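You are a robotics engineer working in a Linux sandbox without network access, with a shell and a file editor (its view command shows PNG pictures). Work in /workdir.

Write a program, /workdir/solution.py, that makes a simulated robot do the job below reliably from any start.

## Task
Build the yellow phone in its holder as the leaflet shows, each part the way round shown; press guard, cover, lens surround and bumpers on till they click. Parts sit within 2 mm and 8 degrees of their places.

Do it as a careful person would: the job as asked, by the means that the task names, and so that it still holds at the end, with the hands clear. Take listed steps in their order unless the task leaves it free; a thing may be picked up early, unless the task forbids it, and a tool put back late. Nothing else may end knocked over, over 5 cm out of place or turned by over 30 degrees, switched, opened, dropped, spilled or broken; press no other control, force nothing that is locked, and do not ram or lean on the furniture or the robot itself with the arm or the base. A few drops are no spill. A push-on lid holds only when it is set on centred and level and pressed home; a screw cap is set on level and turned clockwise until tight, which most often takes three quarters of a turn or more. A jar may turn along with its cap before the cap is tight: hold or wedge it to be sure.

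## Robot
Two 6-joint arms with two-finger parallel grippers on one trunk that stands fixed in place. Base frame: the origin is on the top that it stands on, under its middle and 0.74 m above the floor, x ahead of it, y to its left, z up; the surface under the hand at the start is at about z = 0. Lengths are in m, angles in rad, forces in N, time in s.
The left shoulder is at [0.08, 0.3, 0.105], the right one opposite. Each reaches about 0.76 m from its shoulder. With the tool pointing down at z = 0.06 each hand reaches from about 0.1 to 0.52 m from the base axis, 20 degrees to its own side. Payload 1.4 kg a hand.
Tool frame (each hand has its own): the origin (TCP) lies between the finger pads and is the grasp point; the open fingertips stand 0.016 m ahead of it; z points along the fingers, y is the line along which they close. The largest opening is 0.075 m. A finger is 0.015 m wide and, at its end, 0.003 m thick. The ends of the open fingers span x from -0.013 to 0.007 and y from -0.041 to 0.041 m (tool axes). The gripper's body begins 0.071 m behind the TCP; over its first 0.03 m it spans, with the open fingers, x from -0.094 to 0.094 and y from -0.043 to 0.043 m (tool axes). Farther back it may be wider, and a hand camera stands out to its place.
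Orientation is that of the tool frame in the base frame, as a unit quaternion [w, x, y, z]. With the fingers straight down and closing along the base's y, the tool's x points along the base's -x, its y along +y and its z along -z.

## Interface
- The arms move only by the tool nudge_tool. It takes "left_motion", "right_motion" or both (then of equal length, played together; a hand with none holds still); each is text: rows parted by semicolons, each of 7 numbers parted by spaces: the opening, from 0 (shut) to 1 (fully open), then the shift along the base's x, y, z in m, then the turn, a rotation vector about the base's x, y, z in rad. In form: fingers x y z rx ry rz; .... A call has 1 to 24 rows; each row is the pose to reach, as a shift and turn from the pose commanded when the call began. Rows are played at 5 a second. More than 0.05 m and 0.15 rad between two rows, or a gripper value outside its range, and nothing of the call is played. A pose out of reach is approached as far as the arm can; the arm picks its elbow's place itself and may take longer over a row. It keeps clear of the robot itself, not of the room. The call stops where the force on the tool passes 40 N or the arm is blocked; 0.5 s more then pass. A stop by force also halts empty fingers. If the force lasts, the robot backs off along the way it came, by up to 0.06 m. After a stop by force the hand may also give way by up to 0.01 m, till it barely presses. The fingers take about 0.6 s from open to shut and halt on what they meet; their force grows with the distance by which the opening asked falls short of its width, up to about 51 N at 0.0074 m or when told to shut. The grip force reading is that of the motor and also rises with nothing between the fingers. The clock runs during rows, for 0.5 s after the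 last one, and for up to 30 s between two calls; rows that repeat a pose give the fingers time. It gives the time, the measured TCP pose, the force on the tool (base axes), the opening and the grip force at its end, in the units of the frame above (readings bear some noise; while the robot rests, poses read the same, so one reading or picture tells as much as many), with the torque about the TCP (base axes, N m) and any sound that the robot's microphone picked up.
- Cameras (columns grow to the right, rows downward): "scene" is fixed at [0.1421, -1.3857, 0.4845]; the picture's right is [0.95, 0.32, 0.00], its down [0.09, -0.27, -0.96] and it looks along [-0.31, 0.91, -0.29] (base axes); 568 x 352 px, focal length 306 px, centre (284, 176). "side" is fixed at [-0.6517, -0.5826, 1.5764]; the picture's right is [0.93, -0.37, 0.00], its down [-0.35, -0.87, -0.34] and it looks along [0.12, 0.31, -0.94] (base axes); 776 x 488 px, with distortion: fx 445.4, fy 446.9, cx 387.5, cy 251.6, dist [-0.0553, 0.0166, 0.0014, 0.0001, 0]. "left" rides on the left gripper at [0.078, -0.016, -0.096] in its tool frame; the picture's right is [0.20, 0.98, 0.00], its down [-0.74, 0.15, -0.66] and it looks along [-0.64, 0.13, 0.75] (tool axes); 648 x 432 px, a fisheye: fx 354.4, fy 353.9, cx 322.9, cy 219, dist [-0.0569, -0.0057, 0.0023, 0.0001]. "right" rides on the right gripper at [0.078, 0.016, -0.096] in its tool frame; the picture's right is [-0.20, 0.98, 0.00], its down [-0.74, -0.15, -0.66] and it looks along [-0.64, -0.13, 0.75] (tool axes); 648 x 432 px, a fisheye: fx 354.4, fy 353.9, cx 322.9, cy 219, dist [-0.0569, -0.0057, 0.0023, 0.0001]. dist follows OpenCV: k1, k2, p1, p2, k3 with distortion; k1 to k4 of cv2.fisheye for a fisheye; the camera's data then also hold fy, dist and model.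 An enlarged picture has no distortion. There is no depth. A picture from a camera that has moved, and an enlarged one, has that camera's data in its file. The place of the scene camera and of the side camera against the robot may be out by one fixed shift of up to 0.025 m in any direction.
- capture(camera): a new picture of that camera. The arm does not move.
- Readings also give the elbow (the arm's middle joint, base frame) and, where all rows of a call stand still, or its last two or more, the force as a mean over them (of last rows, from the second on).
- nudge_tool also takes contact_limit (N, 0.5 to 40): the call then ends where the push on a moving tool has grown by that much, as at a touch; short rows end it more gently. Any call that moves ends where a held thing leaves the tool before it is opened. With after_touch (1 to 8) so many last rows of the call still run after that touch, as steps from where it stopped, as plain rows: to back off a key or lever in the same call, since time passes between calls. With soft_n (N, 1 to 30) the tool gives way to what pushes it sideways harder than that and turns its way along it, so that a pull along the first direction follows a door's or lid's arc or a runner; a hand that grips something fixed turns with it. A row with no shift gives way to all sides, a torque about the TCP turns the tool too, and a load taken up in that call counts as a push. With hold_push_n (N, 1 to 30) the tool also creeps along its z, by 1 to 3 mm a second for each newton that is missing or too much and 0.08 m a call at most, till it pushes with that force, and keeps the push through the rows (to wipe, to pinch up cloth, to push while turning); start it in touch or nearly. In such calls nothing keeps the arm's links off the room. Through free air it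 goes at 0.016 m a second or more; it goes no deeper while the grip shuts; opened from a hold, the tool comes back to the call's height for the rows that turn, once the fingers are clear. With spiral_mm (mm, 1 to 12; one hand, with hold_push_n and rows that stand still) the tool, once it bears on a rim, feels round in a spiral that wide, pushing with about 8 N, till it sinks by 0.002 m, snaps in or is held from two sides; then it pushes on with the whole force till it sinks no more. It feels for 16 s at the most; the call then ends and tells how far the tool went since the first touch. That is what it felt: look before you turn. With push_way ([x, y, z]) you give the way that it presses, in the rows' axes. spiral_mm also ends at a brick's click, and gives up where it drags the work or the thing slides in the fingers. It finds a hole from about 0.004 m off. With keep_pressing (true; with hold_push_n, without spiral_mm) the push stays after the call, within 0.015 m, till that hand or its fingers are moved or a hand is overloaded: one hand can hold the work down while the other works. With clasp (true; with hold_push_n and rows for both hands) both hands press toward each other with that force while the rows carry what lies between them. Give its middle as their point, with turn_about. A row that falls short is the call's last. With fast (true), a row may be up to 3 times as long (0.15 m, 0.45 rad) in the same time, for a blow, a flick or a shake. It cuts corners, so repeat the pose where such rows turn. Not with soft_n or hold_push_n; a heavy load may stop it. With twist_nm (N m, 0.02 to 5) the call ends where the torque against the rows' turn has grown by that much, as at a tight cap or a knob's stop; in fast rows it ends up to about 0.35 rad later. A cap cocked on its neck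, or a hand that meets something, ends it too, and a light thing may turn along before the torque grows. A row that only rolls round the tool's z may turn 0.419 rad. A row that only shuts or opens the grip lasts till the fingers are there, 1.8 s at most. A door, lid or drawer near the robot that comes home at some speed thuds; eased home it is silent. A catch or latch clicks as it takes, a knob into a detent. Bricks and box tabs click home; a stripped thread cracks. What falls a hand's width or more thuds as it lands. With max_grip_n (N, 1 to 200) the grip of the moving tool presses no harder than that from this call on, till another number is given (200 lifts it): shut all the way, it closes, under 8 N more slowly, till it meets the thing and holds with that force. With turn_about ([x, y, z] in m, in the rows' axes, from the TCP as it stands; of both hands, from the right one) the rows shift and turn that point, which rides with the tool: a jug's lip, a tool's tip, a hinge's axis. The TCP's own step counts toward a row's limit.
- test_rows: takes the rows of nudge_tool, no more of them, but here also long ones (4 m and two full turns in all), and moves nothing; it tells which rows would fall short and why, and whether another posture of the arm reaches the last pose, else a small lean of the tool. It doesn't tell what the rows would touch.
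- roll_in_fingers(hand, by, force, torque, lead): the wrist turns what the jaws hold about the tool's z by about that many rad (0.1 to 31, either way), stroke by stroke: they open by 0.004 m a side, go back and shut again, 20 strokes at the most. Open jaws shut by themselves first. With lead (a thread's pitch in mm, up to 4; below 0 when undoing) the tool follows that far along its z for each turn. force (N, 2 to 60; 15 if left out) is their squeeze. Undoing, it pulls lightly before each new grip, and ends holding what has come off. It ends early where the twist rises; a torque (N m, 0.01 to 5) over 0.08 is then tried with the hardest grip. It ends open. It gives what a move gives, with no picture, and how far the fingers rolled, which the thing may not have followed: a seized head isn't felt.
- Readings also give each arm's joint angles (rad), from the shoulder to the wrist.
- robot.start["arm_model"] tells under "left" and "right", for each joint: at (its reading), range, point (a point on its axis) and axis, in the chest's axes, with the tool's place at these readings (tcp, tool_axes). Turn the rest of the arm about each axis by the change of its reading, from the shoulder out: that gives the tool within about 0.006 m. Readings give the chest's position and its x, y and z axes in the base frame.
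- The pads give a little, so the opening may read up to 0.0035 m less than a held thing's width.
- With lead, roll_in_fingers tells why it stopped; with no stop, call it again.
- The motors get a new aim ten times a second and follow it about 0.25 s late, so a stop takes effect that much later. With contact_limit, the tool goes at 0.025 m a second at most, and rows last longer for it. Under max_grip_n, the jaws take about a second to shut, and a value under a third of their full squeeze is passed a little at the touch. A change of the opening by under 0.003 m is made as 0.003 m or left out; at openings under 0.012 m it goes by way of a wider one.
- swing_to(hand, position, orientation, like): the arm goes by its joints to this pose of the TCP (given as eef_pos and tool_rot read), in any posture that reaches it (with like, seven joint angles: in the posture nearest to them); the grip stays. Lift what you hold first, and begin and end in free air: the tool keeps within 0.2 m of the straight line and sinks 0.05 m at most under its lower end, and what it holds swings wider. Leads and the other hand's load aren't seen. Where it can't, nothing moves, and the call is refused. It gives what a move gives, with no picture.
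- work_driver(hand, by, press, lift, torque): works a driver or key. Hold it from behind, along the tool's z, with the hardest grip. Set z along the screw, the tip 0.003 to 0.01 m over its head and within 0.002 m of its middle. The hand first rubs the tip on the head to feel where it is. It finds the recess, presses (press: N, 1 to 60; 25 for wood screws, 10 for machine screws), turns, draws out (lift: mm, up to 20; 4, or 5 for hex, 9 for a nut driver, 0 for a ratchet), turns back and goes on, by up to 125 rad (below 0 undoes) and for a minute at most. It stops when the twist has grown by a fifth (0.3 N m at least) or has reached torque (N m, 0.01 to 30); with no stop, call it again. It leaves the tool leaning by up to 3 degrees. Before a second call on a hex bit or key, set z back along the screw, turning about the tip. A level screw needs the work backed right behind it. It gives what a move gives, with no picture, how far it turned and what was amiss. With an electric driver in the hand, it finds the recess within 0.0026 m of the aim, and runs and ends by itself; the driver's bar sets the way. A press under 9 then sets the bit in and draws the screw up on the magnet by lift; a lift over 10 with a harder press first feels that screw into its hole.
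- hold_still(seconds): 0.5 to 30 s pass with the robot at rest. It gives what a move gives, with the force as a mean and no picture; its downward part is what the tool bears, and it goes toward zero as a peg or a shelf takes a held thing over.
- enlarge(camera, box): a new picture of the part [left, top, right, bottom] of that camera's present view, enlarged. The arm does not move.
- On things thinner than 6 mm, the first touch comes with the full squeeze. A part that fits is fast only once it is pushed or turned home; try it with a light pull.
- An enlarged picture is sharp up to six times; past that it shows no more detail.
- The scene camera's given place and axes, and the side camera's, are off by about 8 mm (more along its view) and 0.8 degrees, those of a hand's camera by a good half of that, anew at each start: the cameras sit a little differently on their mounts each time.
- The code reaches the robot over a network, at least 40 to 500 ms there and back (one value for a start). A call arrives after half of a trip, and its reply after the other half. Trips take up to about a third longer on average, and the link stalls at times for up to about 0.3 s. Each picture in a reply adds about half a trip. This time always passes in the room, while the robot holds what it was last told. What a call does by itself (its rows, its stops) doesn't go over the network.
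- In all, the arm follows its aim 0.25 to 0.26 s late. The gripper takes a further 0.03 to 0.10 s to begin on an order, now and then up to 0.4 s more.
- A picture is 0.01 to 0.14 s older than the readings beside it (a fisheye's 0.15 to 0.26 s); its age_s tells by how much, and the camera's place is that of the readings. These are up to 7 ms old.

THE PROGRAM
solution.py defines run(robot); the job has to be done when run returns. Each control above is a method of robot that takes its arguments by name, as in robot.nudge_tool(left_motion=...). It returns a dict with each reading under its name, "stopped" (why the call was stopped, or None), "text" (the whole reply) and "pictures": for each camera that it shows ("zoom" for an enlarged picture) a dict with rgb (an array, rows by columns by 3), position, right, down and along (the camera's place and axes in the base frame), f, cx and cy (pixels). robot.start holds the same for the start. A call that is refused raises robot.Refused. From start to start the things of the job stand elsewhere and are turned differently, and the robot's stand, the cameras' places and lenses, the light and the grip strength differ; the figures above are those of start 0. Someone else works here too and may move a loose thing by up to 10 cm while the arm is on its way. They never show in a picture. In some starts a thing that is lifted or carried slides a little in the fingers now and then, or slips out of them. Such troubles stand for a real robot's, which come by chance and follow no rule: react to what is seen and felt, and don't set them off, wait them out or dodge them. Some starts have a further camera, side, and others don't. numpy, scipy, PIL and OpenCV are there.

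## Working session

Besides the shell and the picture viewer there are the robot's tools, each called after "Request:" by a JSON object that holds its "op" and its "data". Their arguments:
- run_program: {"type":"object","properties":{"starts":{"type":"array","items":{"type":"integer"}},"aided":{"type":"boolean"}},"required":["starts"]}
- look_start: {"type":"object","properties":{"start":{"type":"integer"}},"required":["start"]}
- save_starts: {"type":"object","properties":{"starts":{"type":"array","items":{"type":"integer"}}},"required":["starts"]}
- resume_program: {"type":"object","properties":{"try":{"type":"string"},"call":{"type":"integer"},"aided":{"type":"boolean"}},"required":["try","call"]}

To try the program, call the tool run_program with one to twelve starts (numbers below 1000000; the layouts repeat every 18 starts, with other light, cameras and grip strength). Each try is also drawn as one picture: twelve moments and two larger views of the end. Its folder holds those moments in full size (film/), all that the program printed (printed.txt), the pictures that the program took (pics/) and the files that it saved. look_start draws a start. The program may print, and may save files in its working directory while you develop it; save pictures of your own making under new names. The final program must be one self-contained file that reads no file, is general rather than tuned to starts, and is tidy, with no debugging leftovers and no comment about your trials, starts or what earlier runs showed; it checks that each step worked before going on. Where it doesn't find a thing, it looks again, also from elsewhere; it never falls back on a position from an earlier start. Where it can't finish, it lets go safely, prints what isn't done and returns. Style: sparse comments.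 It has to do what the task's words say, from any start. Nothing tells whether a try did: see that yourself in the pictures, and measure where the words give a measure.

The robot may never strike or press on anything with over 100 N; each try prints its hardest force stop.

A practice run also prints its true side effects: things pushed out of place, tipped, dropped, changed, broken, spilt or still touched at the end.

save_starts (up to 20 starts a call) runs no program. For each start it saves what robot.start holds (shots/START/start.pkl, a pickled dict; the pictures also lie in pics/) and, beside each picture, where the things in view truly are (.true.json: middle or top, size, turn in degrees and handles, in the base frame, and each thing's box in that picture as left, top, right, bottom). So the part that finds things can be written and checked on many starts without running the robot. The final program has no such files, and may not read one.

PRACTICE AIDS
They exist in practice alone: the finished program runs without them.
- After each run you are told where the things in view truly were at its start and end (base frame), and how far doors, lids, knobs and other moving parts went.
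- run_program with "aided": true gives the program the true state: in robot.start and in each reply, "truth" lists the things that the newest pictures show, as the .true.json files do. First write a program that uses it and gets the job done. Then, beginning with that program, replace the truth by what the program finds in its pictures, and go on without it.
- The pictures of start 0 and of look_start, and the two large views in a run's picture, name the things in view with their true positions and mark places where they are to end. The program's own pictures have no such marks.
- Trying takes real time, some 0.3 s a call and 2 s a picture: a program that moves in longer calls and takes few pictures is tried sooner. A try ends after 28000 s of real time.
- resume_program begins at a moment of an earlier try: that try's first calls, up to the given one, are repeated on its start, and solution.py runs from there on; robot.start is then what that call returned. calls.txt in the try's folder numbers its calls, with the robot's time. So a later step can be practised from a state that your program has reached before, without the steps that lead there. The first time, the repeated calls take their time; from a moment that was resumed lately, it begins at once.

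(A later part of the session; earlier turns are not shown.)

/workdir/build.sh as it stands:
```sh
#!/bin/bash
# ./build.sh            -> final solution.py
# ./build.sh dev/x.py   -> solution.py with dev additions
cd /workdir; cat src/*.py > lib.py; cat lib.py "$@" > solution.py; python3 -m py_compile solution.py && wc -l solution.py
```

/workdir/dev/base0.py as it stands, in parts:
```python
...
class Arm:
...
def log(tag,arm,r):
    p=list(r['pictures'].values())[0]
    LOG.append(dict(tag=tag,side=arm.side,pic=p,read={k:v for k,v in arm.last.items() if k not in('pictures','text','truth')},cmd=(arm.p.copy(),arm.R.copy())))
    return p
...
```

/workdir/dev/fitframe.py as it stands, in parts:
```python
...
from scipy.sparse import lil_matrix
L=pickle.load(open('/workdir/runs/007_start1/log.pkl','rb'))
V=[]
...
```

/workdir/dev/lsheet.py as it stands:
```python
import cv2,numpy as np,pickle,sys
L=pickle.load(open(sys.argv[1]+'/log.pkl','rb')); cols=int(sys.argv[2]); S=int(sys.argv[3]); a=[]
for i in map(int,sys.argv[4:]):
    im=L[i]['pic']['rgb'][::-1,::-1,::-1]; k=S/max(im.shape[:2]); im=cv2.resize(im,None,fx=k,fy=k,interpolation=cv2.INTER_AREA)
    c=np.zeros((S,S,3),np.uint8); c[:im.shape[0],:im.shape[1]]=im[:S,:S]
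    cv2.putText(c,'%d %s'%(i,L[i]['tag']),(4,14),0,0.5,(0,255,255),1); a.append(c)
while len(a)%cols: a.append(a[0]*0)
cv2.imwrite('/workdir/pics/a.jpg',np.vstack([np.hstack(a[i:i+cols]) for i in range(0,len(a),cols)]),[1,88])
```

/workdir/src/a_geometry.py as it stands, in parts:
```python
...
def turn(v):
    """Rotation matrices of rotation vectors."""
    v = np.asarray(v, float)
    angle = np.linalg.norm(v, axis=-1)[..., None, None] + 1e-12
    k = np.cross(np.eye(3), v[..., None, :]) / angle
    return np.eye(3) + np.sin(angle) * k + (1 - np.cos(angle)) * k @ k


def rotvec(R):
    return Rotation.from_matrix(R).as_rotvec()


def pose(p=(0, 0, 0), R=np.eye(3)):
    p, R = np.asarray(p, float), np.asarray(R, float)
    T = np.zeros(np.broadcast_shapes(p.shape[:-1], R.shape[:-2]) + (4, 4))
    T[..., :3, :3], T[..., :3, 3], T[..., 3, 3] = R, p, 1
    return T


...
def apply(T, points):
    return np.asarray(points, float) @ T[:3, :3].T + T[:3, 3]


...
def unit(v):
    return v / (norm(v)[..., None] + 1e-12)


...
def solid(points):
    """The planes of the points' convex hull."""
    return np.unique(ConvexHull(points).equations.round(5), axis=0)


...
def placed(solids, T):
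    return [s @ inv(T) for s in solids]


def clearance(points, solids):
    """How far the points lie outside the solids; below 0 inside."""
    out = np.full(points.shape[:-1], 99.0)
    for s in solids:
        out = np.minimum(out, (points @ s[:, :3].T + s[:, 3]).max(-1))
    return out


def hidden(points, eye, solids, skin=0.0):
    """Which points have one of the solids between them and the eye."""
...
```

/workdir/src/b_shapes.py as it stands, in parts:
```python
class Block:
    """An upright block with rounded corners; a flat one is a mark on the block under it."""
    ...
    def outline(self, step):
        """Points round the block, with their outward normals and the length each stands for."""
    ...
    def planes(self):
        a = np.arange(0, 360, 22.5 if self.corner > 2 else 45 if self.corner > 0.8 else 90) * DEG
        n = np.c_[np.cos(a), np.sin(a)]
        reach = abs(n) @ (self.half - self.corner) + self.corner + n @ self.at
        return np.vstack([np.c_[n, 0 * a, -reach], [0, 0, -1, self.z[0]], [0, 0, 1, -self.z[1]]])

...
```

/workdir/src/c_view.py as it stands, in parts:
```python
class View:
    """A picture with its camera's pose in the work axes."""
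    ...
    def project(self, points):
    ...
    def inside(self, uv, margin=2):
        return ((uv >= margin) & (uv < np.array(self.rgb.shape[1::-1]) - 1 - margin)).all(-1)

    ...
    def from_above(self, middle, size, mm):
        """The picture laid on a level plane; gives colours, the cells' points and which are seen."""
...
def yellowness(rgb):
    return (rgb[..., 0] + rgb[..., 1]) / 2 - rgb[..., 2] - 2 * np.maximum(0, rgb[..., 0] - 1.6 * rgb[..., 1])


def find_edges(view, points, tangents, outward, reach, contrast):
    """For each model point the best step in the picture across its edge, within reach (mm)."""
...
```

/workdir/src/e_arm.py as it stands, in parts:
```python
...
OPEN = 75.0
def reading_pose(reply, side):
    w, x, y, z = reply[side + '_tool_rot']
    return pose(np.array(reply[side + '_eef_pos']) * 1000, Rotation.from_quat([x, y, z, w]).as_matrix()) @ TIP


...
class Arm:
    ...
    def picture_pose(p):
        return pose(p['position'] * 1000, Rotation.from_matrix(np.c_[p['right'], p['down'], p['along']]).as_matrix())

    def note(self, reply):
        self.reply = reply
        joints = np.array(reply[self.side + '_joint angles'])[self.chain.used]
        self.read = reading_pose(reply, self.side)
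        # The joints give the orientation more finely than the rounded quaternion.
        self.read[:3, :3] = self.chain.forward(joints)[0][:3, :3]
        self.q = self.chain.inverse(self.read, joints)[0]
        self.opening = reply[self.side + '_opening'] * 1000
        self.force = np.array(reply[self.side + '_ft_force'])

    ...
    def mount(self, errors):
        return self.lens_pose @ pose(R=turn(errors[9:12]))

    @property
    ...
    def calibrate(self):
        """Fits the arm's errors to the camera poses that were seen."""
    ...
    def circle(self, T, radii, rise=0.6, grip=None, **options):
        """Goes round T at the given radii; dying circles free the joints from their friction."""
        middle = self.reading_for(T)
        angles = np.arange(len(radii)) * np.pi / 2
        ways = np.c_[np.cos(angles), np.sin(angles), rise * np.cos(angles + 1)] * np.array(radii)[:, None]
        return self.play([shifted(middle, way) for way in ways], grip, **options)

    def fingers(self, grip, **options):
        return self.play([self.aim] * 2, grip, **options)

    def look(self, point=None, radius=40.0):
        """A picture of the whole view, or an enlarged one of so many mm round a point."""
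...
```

View /workdir/pics/a.jpg

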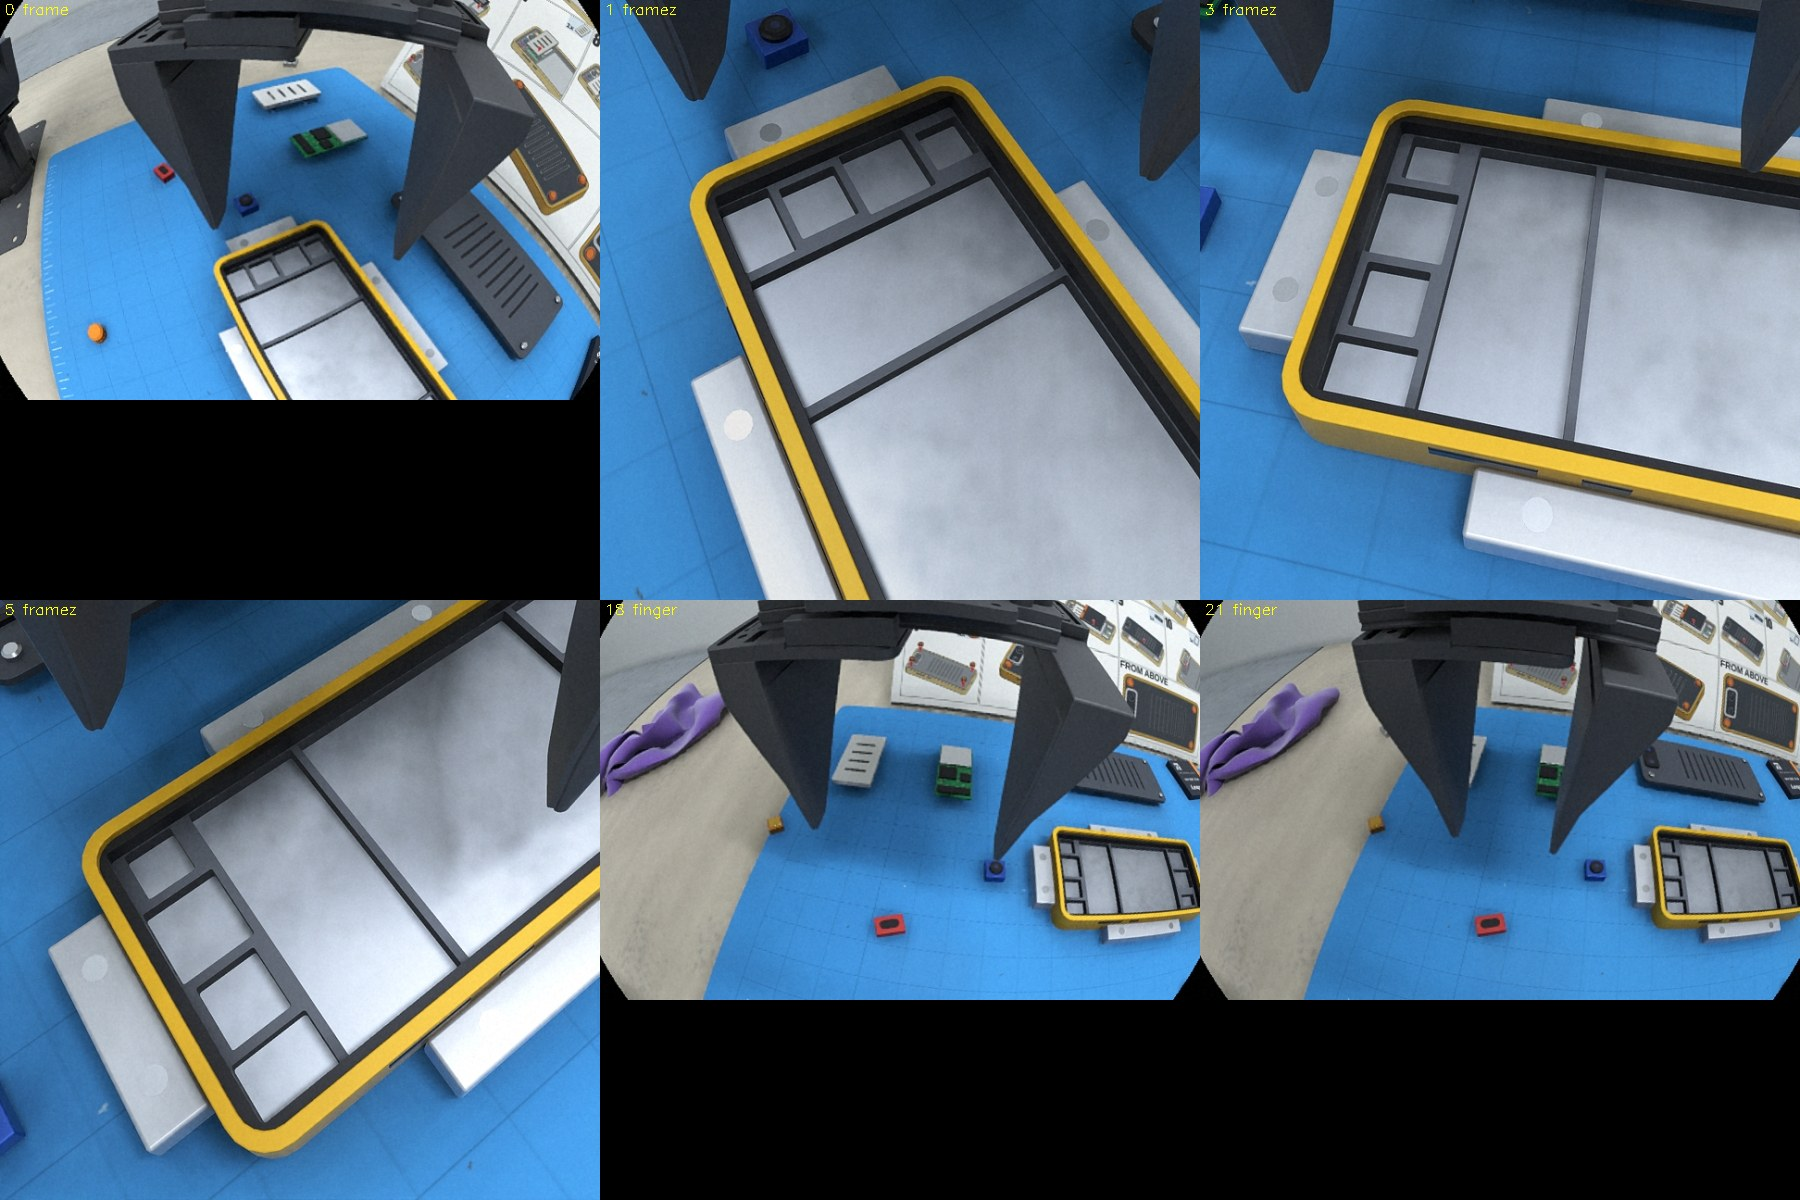

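```bash
cd /workdir && python3 dev/lsheet.py runs/007_start1 3 600 19 20 25 43 44 51 && cp pics/a.jpg pics/b.jpg && python3 dev/lsheet.py runs/008_start1 4 450 20 22 24 26
```

```text
(no output)
```

View /workdir/pics/b.jpg

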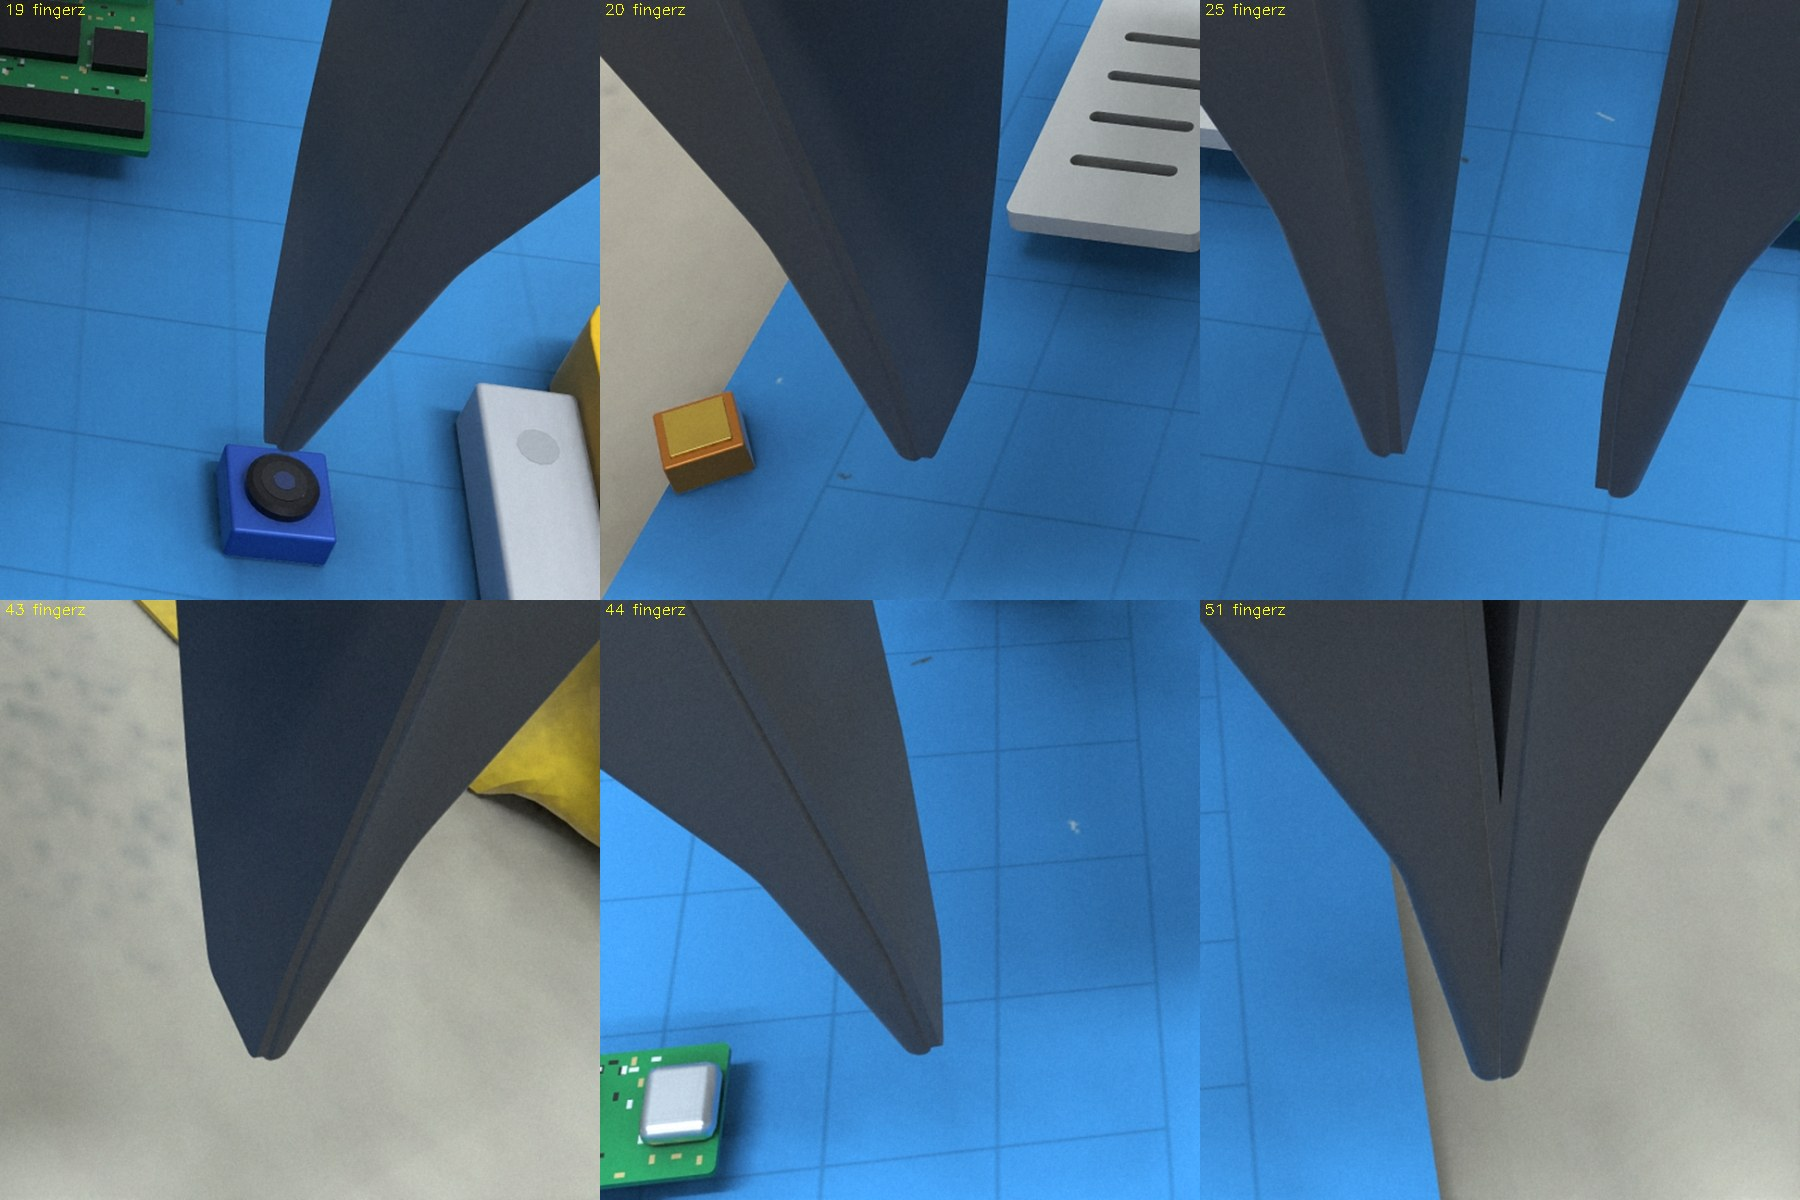

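View /workdir/pics/a.jpg

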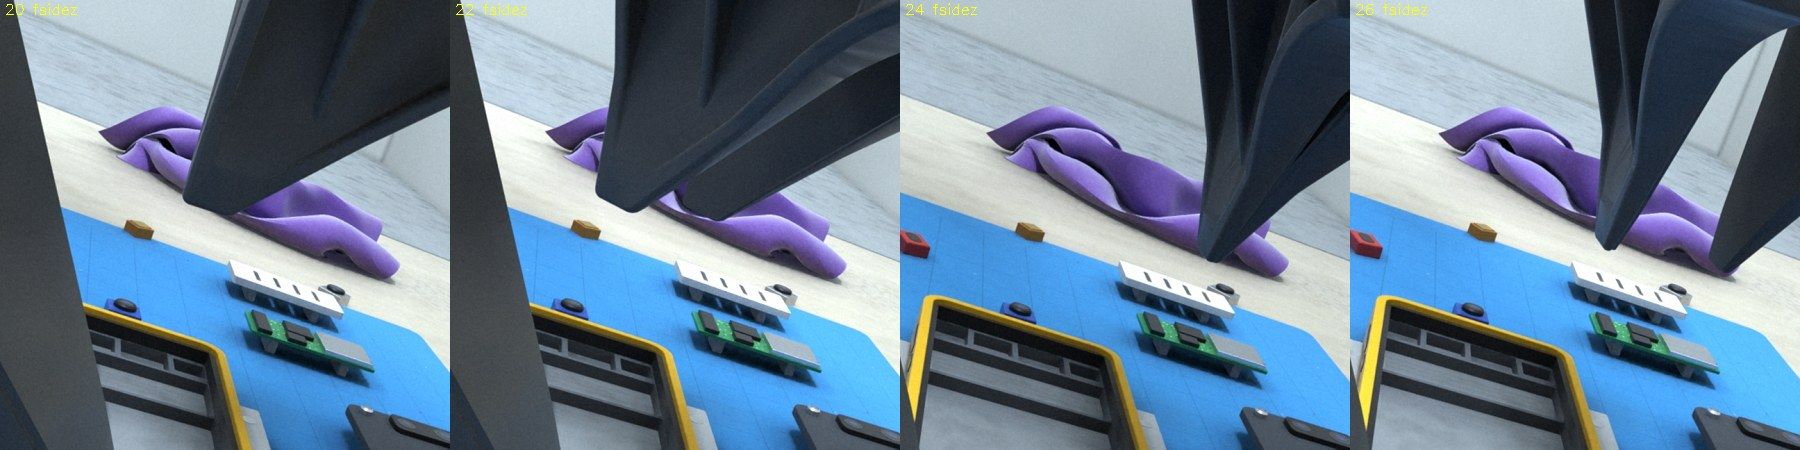

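```bash
cd /workdir && grep -E "leaflet|phone frame|blue work" truth_all.txt | head -40; cat > dev/fitfinger.py <<'E'
import sys,pickle; sys.path.insert(0,'/workdir')
from lib import *
np.set_printoptions(precision=3,suppress=True,linewidth=200)
L=pickle.load(open('runs/007_start1/log.pkl','rb'))
def lines(p,half):
    # p: thickness, flare, slant, toe, back x, front lean
    th,fl,sl,toe,xb,lean=p
    out=[]
    for s in (1,-1):
        out+=[((5.75+lean*1.5,s*(half+th+fl*1.5),-1.5),(5.75+lean*17,s*(half+th+fl*17),-17),(0,s,0),16),
              ((xb-sl*2,s*(half+toe*2),-2),(xb-sl*18,s*(half+toe*18),-18),(0,-s,0),16),
              ((xb+1,s*half,0),(4.75,s*half,0),(0,-s,0),10),
              ((5.75,s*(half+0.4),0),(5.75,s*(half+2.2),0),(0,0,1),8)]
    P=np.vstack([np.linspace(a,b,n) for a,b,o,n in out]); Tn=np.vstack([np.tile(unit(np.subtract(b,a)),(n,1)) for a,b,o,n in out]); O=np.vstack([np.tile(o,(n,1)) for a,b,o,n in out])
    return P,Tn,O.astype(float)
con=lambda i,o:(o-i).mean(-1)
p=np.array([3.5,0.18,0.87,0.0,-5.75,0.0])
items=[(i,l) for i,l in enumerate(L) if l['tag']=='fingerz' and l['read'][l['side']+'_opening']>0.01]
x=np.r_[p,np.zeros(12)]
def model(x,l):
    k=6+6*(l['side']=='right'); T=pose(x[k:k+3],turn(x[k+3:k+6]))
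    P,Tn,O=lines(x[:6],l['read'][l['side']+'_opening']*500)
    return apply(T,P),Tn,O
views={i:View(l['pic'],inv(reading_pose(l['read'],l['side']))@Arm.picture_pose(l['pic'])) for i,l in items}
for i,l in items: print(i,l['side'],l['read'][l['side']+'_opening'],views[i].T[:3,3])
for reach in (5,3,2,1,0.6,0.4,0.4):
    obs=[]
    for i,l in items:
        P,Tn,O=model(x,l); f,n,st,seen,sc=find_edges(views[i],P,Tn,O,reach,con); obs.append((f,n,(st>10)*1.0,sc))
    def res(x):
        r=[((f-views[i].project(model(x,l)[0]))*n).sum(1)*w/sc/max(reach/4,0.05) for (i,l),(f,n,w,sc) in zip(items,obs)]
        return np.r_[np.concatenate(r),(x[:6]-p)/([.5,.05,.1,.05,.5,.02] if reach<2 else 0.001),x[6:]/np.tile([4,4,4,.007,.007,.007],2)]
    o=least_squares(res,x,loss='cauchy'); x=o.x; r=o.fun[:-18]; r=r[r!=0]
    print(reach,x[:6],x[6:9],np.degrees(x[9:12]),x[12:15],np.degrees(x[15:]),np.median(abs(r))*max(reach/4,0.05),len(r))
ims=[]
for i,l in items:
    im=l['pic']['rgb'][:,:,::-1].copy()
    for u in views[i].project(model(x,l)[0]): cv2.circle(im,tuple((u*8).astype(int)),10,(0,0,255),-1,cv2.LINE_AA,3)
    ims.append(im[::-1,::-1][200:,100:548])
cv2.imwrite('pics/a.jpg',np.vstack([np.hstack(ims[:4]),np.hstack(ims[5:9])]))
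E
./build.sh; python3 dev/fitfinger.py
```

```text
  blue work board          [0.28, 0.04, 0.009] [0.5, 0.32, 0.018] -90.0 0 [0.0, 0.018]
  phone building leaflet   [0.555, 0.034, 0.133] [0.42, 0.193, 0.265] -90.0 0 [0.0, 0.265]
  yellow phone frame       [0.27, 0.04, 0.016] [0.14, 0.066, 0.014] -90.0 0 [0.009, 0.024]
  blue work board          [0.33, 0.04, 0.009] [0.5, 0.32, 0.018] -90.0 0 [0.0, 0.018]
  phone building leaflet   [0.627, 0.023, 0.133] [0.42, 0.193, 0.265] -91.0 0 [0.0, 0.265]
  yellow phone frame       [0.32, 0.04, 0.016] [0.14, 0.066, 0.014] -90.0 0 [0.009, 0.024]
  blue work board          [0.38, -0.01, 0.009] [0.5, 0.32, 0.018] -90.0 0 [0.0, 0.018]
  yellow phone frame       [0.37, -0.01, 0.016] [0.14, 0.066, 0.014] -90.0 0 [0.009, 0.024]
  yellow phone frame       [0.37, 0.09, 0.016] [0.14, 0.066, 0.014] -90.0 0 [0.009, 0.024]
  blue work board          [0.33, 0.09, 0.009] [0.5, 0.32, 0.018] -90.0 0 [0.0, 0.018]
  phone building leaflet   [0.625, 0.09, 0.133] [0.42, 0.193, 0.265] -90.0 0 [0.0, 0.265]
  yellow phone frame       [0.32, 0.09, 0.016] [0.14, 0.066, 0.014] -90.0 0 [0.009, 0.024]
  blue work board          [0.38, -0.06, 0.009] [0.5, 0.32, 0.018] -90.0 0 [0.0, 0.018]
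  yellow phone frame       [0.37, -0.06, 0.016] [0.14, 0.066, 0.014] -90.0 0 [0.009, 0.024]
  blue work board          [0.28, -0.06, 0.009] [0.5, 0.32, 0.018] -90.0 0 [0.0, 0.018]
  phone building leaflet   [0.575, -0.06, 0.133] [0.42, 0.193, 0.265] -90.0 0 [0.0, 0.265]
  yellow phone frame       [0.27, -0.06, 0.016] [0.14, 0.066, 0.014] -90.0 0 [0.009, 0.024]
  yellow phone frame       [0.37, 0.04, 0.016] [0.14, 0.066, 0.014] -90.0 0 [0.009, 0.024]
  yellow phone frame       [0.37, 0.09, 0.016] [0.14, 0.066, 0.014] -90.0 0 [0.009, 0.024]
  blue work board          [0.38, -0.11, 0.009] [0.5, 0.32, 0.018] -90.0 0 [0.0, 0.018]
  yellow phone frame       [0.37, -0.11, 0.016] [0.14, 0.066, 0.014] -90.0 0 [0.009, 0.024]
  blue work board          [0.38, 0.09, 0.009] [0.5, 0.32, 0.018] -90.0 0 [0.0, 0.018]
  yellow phone frame       [0.37, 0.09, 0.016] [0.14, 0.066, 0.014] -90.0 0 [0.009, 0.024]
542 solution.py
19 left 0.0749 [  79.136  -16.124 -112.132]
20 left 0.0749 [  79.136  -16.124 -112.132]
22 left 0.0381 [  79.029  -15.831 -112.206]
23 left 0.0381 [  79.029  -15.831 -112.206]
25 left 0.015 [  78.99   -15.888 -112.048]
43 right 0.0749 [  78.293   16.882 -112.911]
44 right 0.0749 [  78.293   16.882 -112.911]
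46 right 0.0381 [  78.16    16.968 -112.912]
47 right 0.0381 [  78.16    16.968 -112.912]
49 right 0.015 [  78.26    16.869 -112.912]
5 [ 3.5   0.18  0.87  0.   -5.75 -0.  ] [ 2.103 -1.989 -0.416] [ 0.689  0.014 -0.12 ] [0.837 1.435 2.64 ] [-0.134  0.046 -0.441] 0.23061376766041886 578
3 [ 3.5    0.131  0.87   0.    -5.75  -0.   ] [ 2.528 -2.018  0.211] [ 0.339 -0.167 -0.245] [1.208 1.44  3.289] [-0.135 -0.106 -0.309] 0.14515041774995108 593
2 [ 3.5    0.122  0.87   0.    -5.75  -0.   ] [ 2.314 -2.014  0.5  ] [ 0.22  -1.825 -0.2  ] [1.042 1.455 3.465] [-0.139 -1.444 -0.362] 0.12110888691079713 594
1 [ 2.873  0.176  0.825 -0.005 -5.506 -0.004] [ 2.716 -2.056  0.301] [ 0.25  -0.075 -0.14 ] [1.426 1.513 3.206] [-0.26   0.058 -0.441] 0.07033063773256765 590
0.6 [ 2.831  0.182  0.851 -0.003 -5.432 -0.008] [ 2.756 -2.061  0.372] [ 0.253 -0.079 -0.149] [1.474 1.519 3.26 ] [-0.233  0.075 -0.418] 0.061345809366880666 568
0.4 [ 2.816  0.186  0.874  0.002 -5.453 -0.016] [ 2.788 -2.064  0.381] [ 0.277 -0.045 -0.177] [1.509 1.519 3.279] [-0.242  0.003 -0.409] 0.051916067714699365 550
0.4 [ 2.813  0.185  0.874  0.002 -5.488 -0.015] [ 2.796 -2.064  0.386] [ 0.27  -0.042 -0.188] [1.511 1.518 3.283] [-0.229  0.006 -0.401] 0.05075364373021516 544
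```

View /workdir/pics/a.jpg

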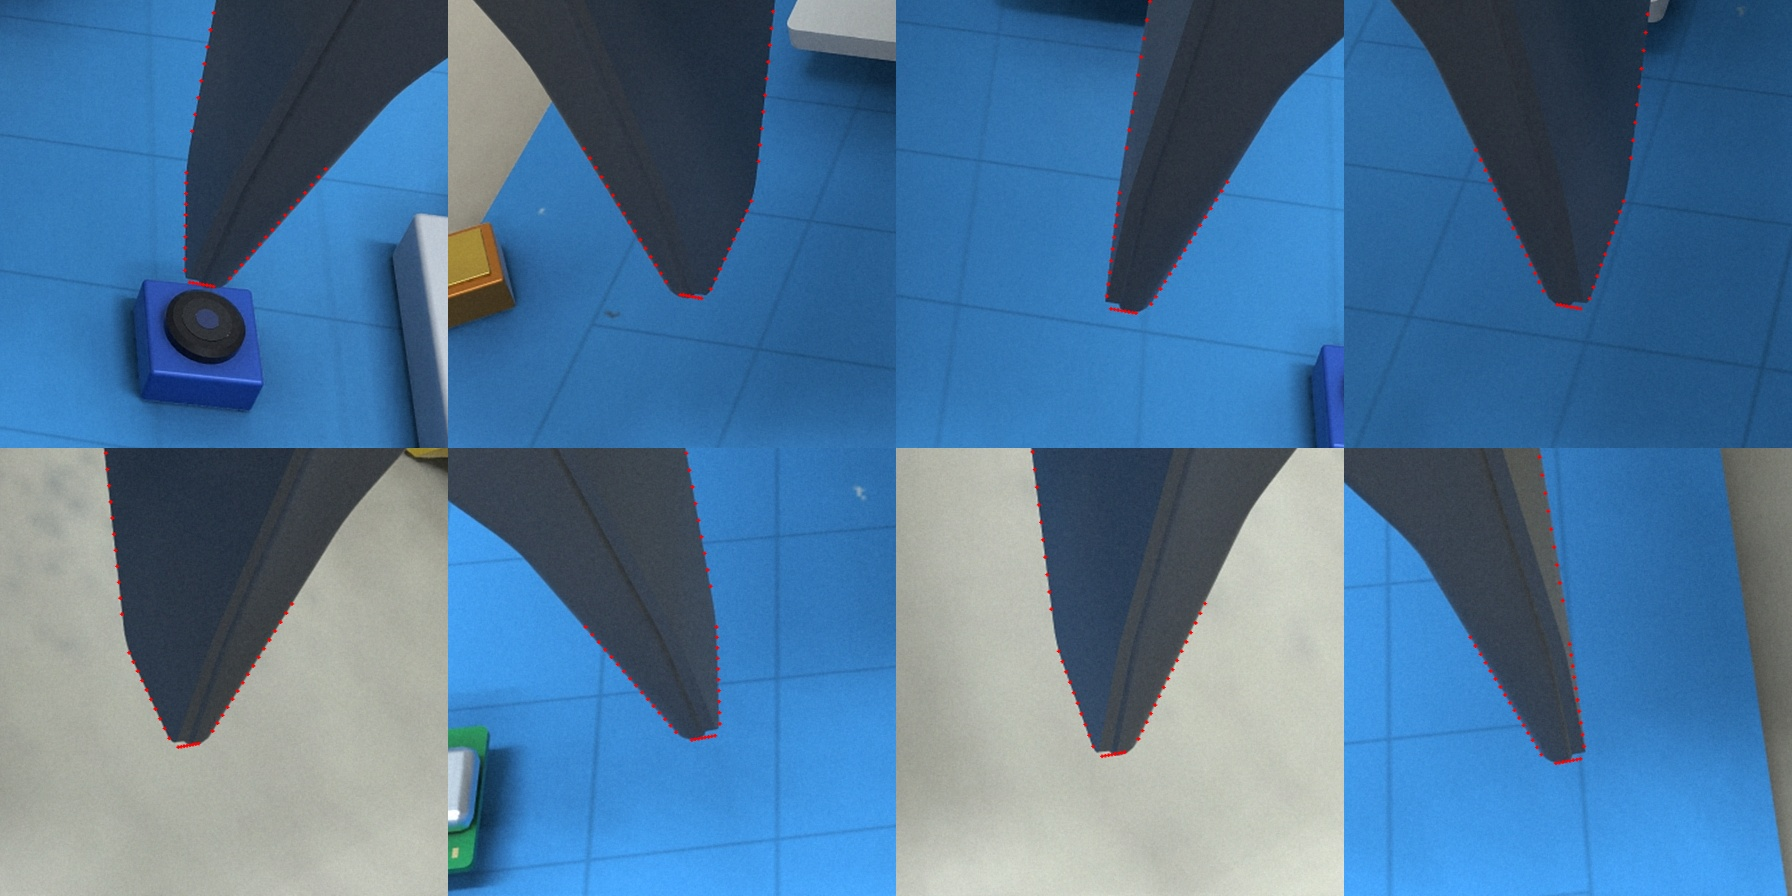

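```bash
cd /workdir && cat > src/d_rig.py <<'E'


MAT_TOP, FLOOR, PARTITION, LEDGE, RIM = 9.0, 13.3, 17.2, 21.7, 23.5
MAT = Block((320, 500), (0, MAT_TOP), None, at=(10, 0), corner=10)
OUTER = Block((66, 140), (MAT_TOP, RIM), None, corner=8.1)
INNER = Block((60.06, 134.72), (LEDGE, RIM), None, corner=5.67)
FINGER_HALF, FINGER_THICK, FINGER_FLARE, FINGER_SLANT = 5.6, 2.82, 0.185, 0.874


def blueness(rgb):
    return rgb[..., 2] - rgb[..., 0]


def rig_edges(eye, covered, others):
    """The yellow rim's and the mat's outlines as seen from the eye."""
    P, N, _ = OUTER.outline(1.5)
    far = ((eye - P) * N).sum(1) < 0
    points, normals = [P[far] + Z * RIM], [N[far]]
    P, N, _ = INNER.outline(1.5)
    far = (((eye - P) * N).sum(1) < 0) & (not covered)
    points.append(P + Z * np.where(far, LEDGE, RIM)[:, None])
    normals.append(-N)
    P, N, _ = MAT.outline(8.0)
    straight = abs(N).max(1) > 0.999
    points.append((P + Z * (MAT_TOP - (((eye - P) * N).sum(1) > 0))[:, None])[straight])
    normals.append(N[straight])
    points, normals = np.vstack(points), np.vstack(normals)
    keep = ~hidden(points, eye, others)
    return points[keep], np.cross(Z, normals[keep]), normals[keep]


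def finger_edges(opening):
    """The fingers' outline as their own camera sees it, in the tool's axes."""
    rows = []
    for s in (1, -1):
        def corner(back, outer, up):
            return np.array([-FINGER_HALF - FINGER_SLANT * up if back else FINGER_HALF - 0.015 * up,
                             s * (opening / 2 + outer * (FINGER_THICK + FINGER_FLARE * up)), -up])
        for a, b, out, n in ((corner(0, 1, 1.5), corner(0, 1, 17), s * Y, 16),
                             (corner(1, 0, 2), corner(1, 0, 18), -s * Y, 16),
                             (corner(1, 0, 0) + X, corner(0, 0, 0) - X, -s * Y, 10),
                             (corner(0, 0.45, 0), corner(0, 0.8, 0), Z, 5)):
            rows += [np.r_[p, unit(b - a), out] for p in np.linspace(a, b, n)]
    return np.hsplit(np.array(rows), 3)


def finger_solids(opening, margin=0.0):
    """The fingers' lower and upper halves and the gripper's body, in the tool's axes."""
    sections = [(-margin, FINGER_HALF, -FINGER_HALF, FINGER_THICK), (21, FINGER_HALF, -24, 6.8), (75, 26, -42, 30)]
    corners = [[(x, y, -up) for x in (front + margin, back - margin) for y in (-margin, thick + margin)]
               for up, front, back, thick in sections]
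    halves = [solid(np.array(corners[0] + corners[1])), solid(np.array(corners[1] + corners[2]))]
    one = placed(halves, pose(Y * opening / 2))
    return one + [s * (1, -1, 1, 1) for s in one] + [box(-20, 30, -70, 70, -140, -72)]
E
python3 - <<'E'
import re
s=open('/workdir/src/e_arm.py').read()
s=s.replace("""        return self.lens_pose @ pose(R=turn(errors[9:12]))
""","""        return pose(R=turn(errors[9:12])) @ self.lens_pose
""")
s+='''
    def hand_solids(self, tool=None, margin=0.5):
        return placed(finger_solids(self.opening, margin), self.tool if tool is None else tool)

    def find_fingers(self):
        """Sets the camera's place on the hand from a picture of the open fingers."""
        view = self.look(self.tool[:3, 3], 58)
        view.T = self.lens_pose
        points, tangents, outward = finger_edges(OPEN)

        def edges(T):
            return (apply(T, points), tangents @ T[:3, :3].T, outward @ T[:3, :3].T, np.ones(len(points)),
                    lambda inner, outer: (outer - inner).mean(-1) * (inner.max(-1) < 150))

        fits = [Fit(view, edges, pose(shift), [4, 4, 4] + [0.45 * DEG] * 3, (6, 4, 2, 1, 0.6, 0.4), pose())
                for shift in (0 * X, 4 * X, -4 * X, 4 * Y, -4 * Y)]
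        best = max(fits, key=lambda fit: fit.support)
        if best.support > 0.7:
            self.lens_pose = inv(best.T) @ self.lens_pose
        return best.support > 0.7

    def fit_rig(self, view, doubt, reaches, covered=False, others=()):
        """The tool's pose that puts the rim and the mat where the view shows them."""
        tool, camera = self.tool, self.camera
        hand = self.hand_solids()

        def edges(A):
            T = A @ inv(tool)
            eye = apply(inv(T), camera[:3, 3])
            points, tangents, outward = rig_edges(eye, covered, placed(hand, inv(T)) + list(others))
            points = apply(T, points)
            keep = view.inside(view.project(points)) & (unit(points - view.eye) @ camera[:3, 2] > 0.65)
            on_rim = apply(inv(T), points[keep])[:, 2] > 2 * MAT_TOP
            return (points[keep], tangents[keep] @ T[:3, :3].T, outward[keep] @ T[:3, :3].T,
                    np.where(on_rim, 1, 0.2),
                    lambda inner, outer: np.where(on_rim[:, None], yellowness(inner) - yellowness(outer),
                                                  blueness(inner) - blueness(outer)))

        fit = Fit(view, edges, tool, doubt, reaches)
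        fit.T = tool @ inv(fit.T) @ tool
        return fit

    def note_sighting(self, fit):
        """Adds a pose that was seen to the calibration."""
        play = np.diag([0.6, 0.6, 0.4, 0.12 * DEG, 0.12 * DEG, 0.12 * DEG]) ** 2
        seen = inv(fit.information + np.diag([1e-4] * 3 + [1] * 3))
        self.sightings.append((self.q, fit.T @ self.mount(self.errors), np.linalg.cholesky(inv(play + seen)).T))
        self.calibrate()
'''
open('/workdir/src/e_arm.py','w').write(s)
E
cat > src/f_locate.py <<'E'


def find_phone(arm):
    """Candidates for the phone's pose in the present axes, from the yellow ring in a wide view."""
    view = arm.look()
    mm = 2.0
    colours, points, seen = view.from_above(arm.tool[:3, 3] * (1, 1, 0) + Z * RIM, (700, 700), mm)
    yellow = np.clip(yellowness(colours) / 60 - 0.5, 0, 1) * seen
    yellow = cv2.GaussianBlur(yellow.astype(np.float32), (0, 0), 1.2)
    grid = np.stack(np.mgrid[-45:46, -45:46, :1], -1).reshape(-1, 3) * mm
    found = []
    for yaw in np.arange(-90, 90, 6) * DEG:
        depth = clearance(grid @ turn(Z * yaw), [OUTER.planes()[:-2]]).reshape(91, 91)
        ring, beside = abs(depth + 2) < 4, (depth < -10) | (abs(depth - 12) < 4)
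        match = cv2.filter2D(yellow, -1, ring / ring.sum() - beside / beside.sum(), borderType=cv2.BORDER_CONSTANT)
        cell = np.unravel_index(match.argmax(), match.shape)
        found.append((match.max(), pose(points[cell] * (1, 1, 0), turn(Z * yaw))))
    return view, [T for _, T in sorted(found, key=lambda f: -f[0])[:4]]
E
cat > dev/t1.py <<'E'
import sys,pickle,time; sys.path.insert(0,'/workdir')
from lib import *
np.set_printoptions(precision=2,suppress=True,linewidth=200)
L=pickle.load(open('runs/007_start1/log.pkl','rb'))
class R: pass
robot=R(); robot.start=pickle.load(open('shots/1/start.pkl','rb'))
for side in ('left','right'):
    arm=Arm(robot,side); items=[l for l in L if l['side']==side and l['tag'].startswith('frame')]
    print(arm.lens_pose[:3,3])
    first=True
    for l in items:
        arm.note(l['read']); robot.capture=lambda camera: {'pictures':{side:l['pic']}}
        t=time.time()
        if first:
            view,c=find_phone(arm); print([ (T[:2,3],np.degrees(rotvec(T[:3,:3]))[2]) for T in c],time.time()-t)
            arm.base=inv(c[0])
        view=arm.look()
        doubt=[15,15,15]+[4*DEG]*3 if first else [4,4,4]+[1*DEG]*3
        fit=arm.fit_rig(view,doubt,(12,8,5,3,1.5,1,0.6) if first or l['tag']=='frame' else (4,2,1,0.5,0.3))
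        g=gap(fit.T,arm.tool); t1=time.time()
        arm.note_sighting(fit); g2=gap(fit.T,arm.tool)
        print(l['tag'],'%.2f %d'%(fit.support,fit.count),g[:3],g[3:]/DEG,'after',g2[:3],g2[3:]/DEG,'sd',np.sqrt(np.diag(fit.covariance))[:3],'%.2f %.2f'%(t1-t,time.time()-t1))
        first=False
    print(arm.errors[:6]/DEG,arm.errors[6:9]/DEG*1000,arm.errors[9:12]/DEG,arm.errors[12:])
E
./build.sh; python3 dev/t1.py
```

```text
662 solution.py
[  79.15  -15.63 -112.01]
[(array([270.4 ,  40.89]), np.float64(0.0)), (array([270.4 ,  40.89]), np.float64(5.999999999999793)), (array([268.4 ,  40.89]), np.float64(-5.999999999999793)), (array([272.4 ,  40.89]), np.float64(11.999999999999162))] 0.19431614875793457
frame 0.85 279 [-0.27 -0.24  1.91] [-0.57 -2.64 -1.78] after [-0.02  0.02 -0.02] [-0.03 -0.07 -0.01] sd [0.14 0.24 0.23] 0.27 0.17
framez 0.99 238 [ 0.08 -0.22 -0.15] [ 0.19 -0.1   0.05] after [ 0.05 -0.11 -0.06] [ 0.07 -0.02  0.01] sd [0.09 0.27 0.19] 0.07 0.08
frame 0.84 376 [ 2.73 -0.45 -1.01] [ 0.38 -0.12  0.04] after [ 0.65 -0.45 -0.15] [0.29 0.32 0.1 ] sd [0.1  0.14 0.17] 0.08 0.09
framez 0.84 209 [ 0.73 -0.56 -0.23] [0.13 0.14 0.07] after [ 0.4  -0.4  -0.08] [0.08 0.18 0.07] sd [0.05 0.27 0.44] 0.04 0.07
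frame 0.99 365 [ 0.05 -2.14 -0.34] [0.25 0.17 0.25] after [-0.13 -0.93  0.19] [0.29 0.43 0.21] sd [0.13 0.15 0.3 ] 0.06 0.08
framez 1.00 263 [-0.2  -1.    0.01] [0.31 0.22 0.21] after [-0.12 -0.63  0.03] [0.21 0.33 0.18] sd [0.27 0.1  0.54] 0.05 0.08
frame 0.97 500 [-0.93 -0.23 -1.29] [-0.02  0.5   0.01] after [-0.52 -0.25 -1.04] [-0.16  0.31  0.07] sd [0.1  0.09 0.15] 0.07 0.09
framez 0.91 279 [-0.77 -0.27 -1.11] [-0.11 -0.04 -0.02] after [-0.54 -0.2  -0.88] [-0.08 -0.09  0.  ] sd [0.23 0.07 0.13] 0.05 0.07
frame 0.96 356 [-1.03  0.55 -1.86] [-0.05  0.06  0.07] after [-0.74  0.17 -1.49] [-0.05  0.04  0.05] sd [0.16 0.11 0.23] 0.07 0.08
framez 0.99 240 [-0.8   0.23 -1.56] [-0.16  0.16  0.06] after [-0.61  0.11 -1.17] [-0.13  0.13  0.04] sd [0.15 0.06 0.15] 0.05 0.07
frame 0.99 360 [0.13 1.13 2.45] [-0.03 -0.5  -0.09] after [-0.1   1.28  0.25] [ 0.16 -0.26 -0.06] sd [0.12 0.09 0.26] 0.07 0.11
framez 0.99 216 [0.1  1.2  0.23] [ 0.18 -0.15 -0.08] after [0.09 1.07 0.13] [ 0.17 -0.15 -0.12] sd [0.19 0.11 0.24] 0.05 0.07
frame 0.93 411 [ 1.22  0.77 -0.11] [ 0.41 -0.09 -0.05] after [ 0.89  0.63 -0.13] [ 0.39 -0.12 -0.19] sd [0.12 0.11 0.24] 0.07 0.07
framez 0.98 249 [1.   0.5  0.11] [ 0.48  0.42 -0.01] after [0.76 0.41 0.23] [ 0.44  0.38 -0.12] sd [0.05 0.15 0.75] 0.05 0.07
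frame 0.90 279 [-0.29 -0.9  -1.39] [0.45 0.42 0.03] after [-0.15 -0.91 -1.06] [0.4  0.36 0.07] sd [0.13 0.32 0.24] 0.08 0.07
framez 1.00 275 [-0.28 -0.83 -1.1 ] [ 0.45  0.36 -0.06] after [-0.21 -0.82 -0.81] [ 0.39  0.32 -0.02] sd [0.11 0.23 0.18] 0.05 0.08
frame 0.81 259 [-1.67  0.45 -1.17] [0.21 0.03 0.02] after [-1.4   0.29 -0.99] [0.18 0.02 0.02] sd [0.17 0.19 0.24] 0.07 0.08
framez 0.99 204 [-1.45  0.34 -1.14] [0.12 0.1  0.06] after [-1.2   0.24 -0.96] [0.12 0.08 0.06] sd [0.1  0.29 0.25] 0.05 0.08
[-1.01  2.42 -4.51 -1.28  1.59 -2.61] [ 1.63 -7.47 -6.99] [0.13 0.31 0.1 ] [-20.57   1.11   0.84]
[  78.38   16.84 -112.88]
[(array([263.91,  60.73]), np.float64(0.0)), (array([263.91,  60.73]), np.float64(-5.999999999999793)), (array([261.91,  60.73]), np.float64(-11.999999999999162)), (array([265.91,  60.73]), np.float64(5.999999999999793))] 0.15831422805786133
frame 0.99 466 [ 0.4   3.51 -1.57] [-4.94  0.63  2.6 ] after [0.03 0.04 0.01] [-0.18  0.06  0.04] sd [0.12 0.09 0.13] 0.24 0.20
framez 0.99 369 [-0.03 -0.1  -0.14] [-0.06  0.09 -0.06] after [-0.01 -0.05 -0.06] [-0.02  0.06 -0.03] sd [0.13 0.04 0.06] 0.06 0.07
frame 0.91 412 [3.07 0.02 0.52] [ 0.41 -0.13 -0.17] after [ 0.43 -0.12 -0.08] [ 0.11 -0.32 -0.2 ] sd [0.12 0.13 0.17] 0.08 0.10
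framez 0.98 309 [ 0.66 -0.18 -0.21] [-0.12  0.35 -0.13] after [ 0.4  -0.1  -0.05] [-0.03  0.37 -0.12] sd [0.16 0.15 0.28] 0.06 0.07
frame 0.92 357 [-1.71 -0.54 -1.67] [-0.66  0.35 -0.14] after [-0.9   0.36 -1.36] [-0.43  0.18 -0.18] sd [0.13 0.24 0.18] 0.08 0.11
framez 0.98 237 [-0.96  0.43 -1.23] [-0.38 -0.32 -0.07] after [-0.55  0.33 -1.14] [-0.34 -0.22 -0.14] sd [0.06 0.31 0.32] 0.05 0.09
frame 0.85 265 [0.08 0.28 0.17] [ 0.36 -0.02  0.28] after [ 0.11  0.17 -0.11] [0.3  0.04 0.26] sd [0.16 0.2  0.19] 0.08 0.07
framez 0.99 225 [-0.03  0.24 -0.15] [0.1  0.02 0.18] after [-0.03  0.17 -0.1 ] [ 0.1  -0.01  0.18] sd [0.1  0.27 0.2 ] 0.05 0.07
frame 0.98 401 [ 1.46 -0.2   0.25] [-0.01 -0.69 -0.23] after [ 1.05 -0.3   0.1 ] [-0.05 -0.61 -0.35] sd [0.14 0.14 0.22] 0.07 0.07
framez 0.81 169 [ 1.24 -0.43  0.17] [ 0.03 -0.12 -0.24] after [ 0.95 -0.43  0.1 ] [ 0.   -0.11 -0.37] sd [0.16 0.27 0.42] 0.05 0.07
frame 0.99 311 [ 0.04  0.12 -1.03] [-0.13  0.03 -0.02] after [ 0.03  0.1  -0.75] [-0.11  0.01 -0.05] sd [0.14 0.13 0.21] 0.07 0.07
framez 0.79 151 [-0.03  0.27 -0.72] [-0.64 -0.34 -0.17] after [-0.06  0.23 -0.54] [-0.62 -0.33 -0.2 ] sd [0.25 0.14 0.16] 0.05 0.08
frame 1.00 303 [-0.53 -0.57 -0.78] [ 0.03 -0.16 -0.17] after [-0.48 -0.36 -0.69] [ 0.04 -0.14 -0.13] sd [0.13 0.12 0.52] 0.07 0.08
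framez 0.99 173 [-0.51 -0.19 -0.93] [ 0.07 -0.13 -0.18] after [-0.46 -0.13 -0.8 ] [ 0.07 -0.14 -0.16] sd [0.16 0.23 0.67] 0.05 0.07
[-0.26  1.2  -1.38  4.59  2.27 -3.11] [ 0.59 -1.03 -6.58] [-0.26 -0.18  0.55] [ 4.96 23.43  1.34]
```

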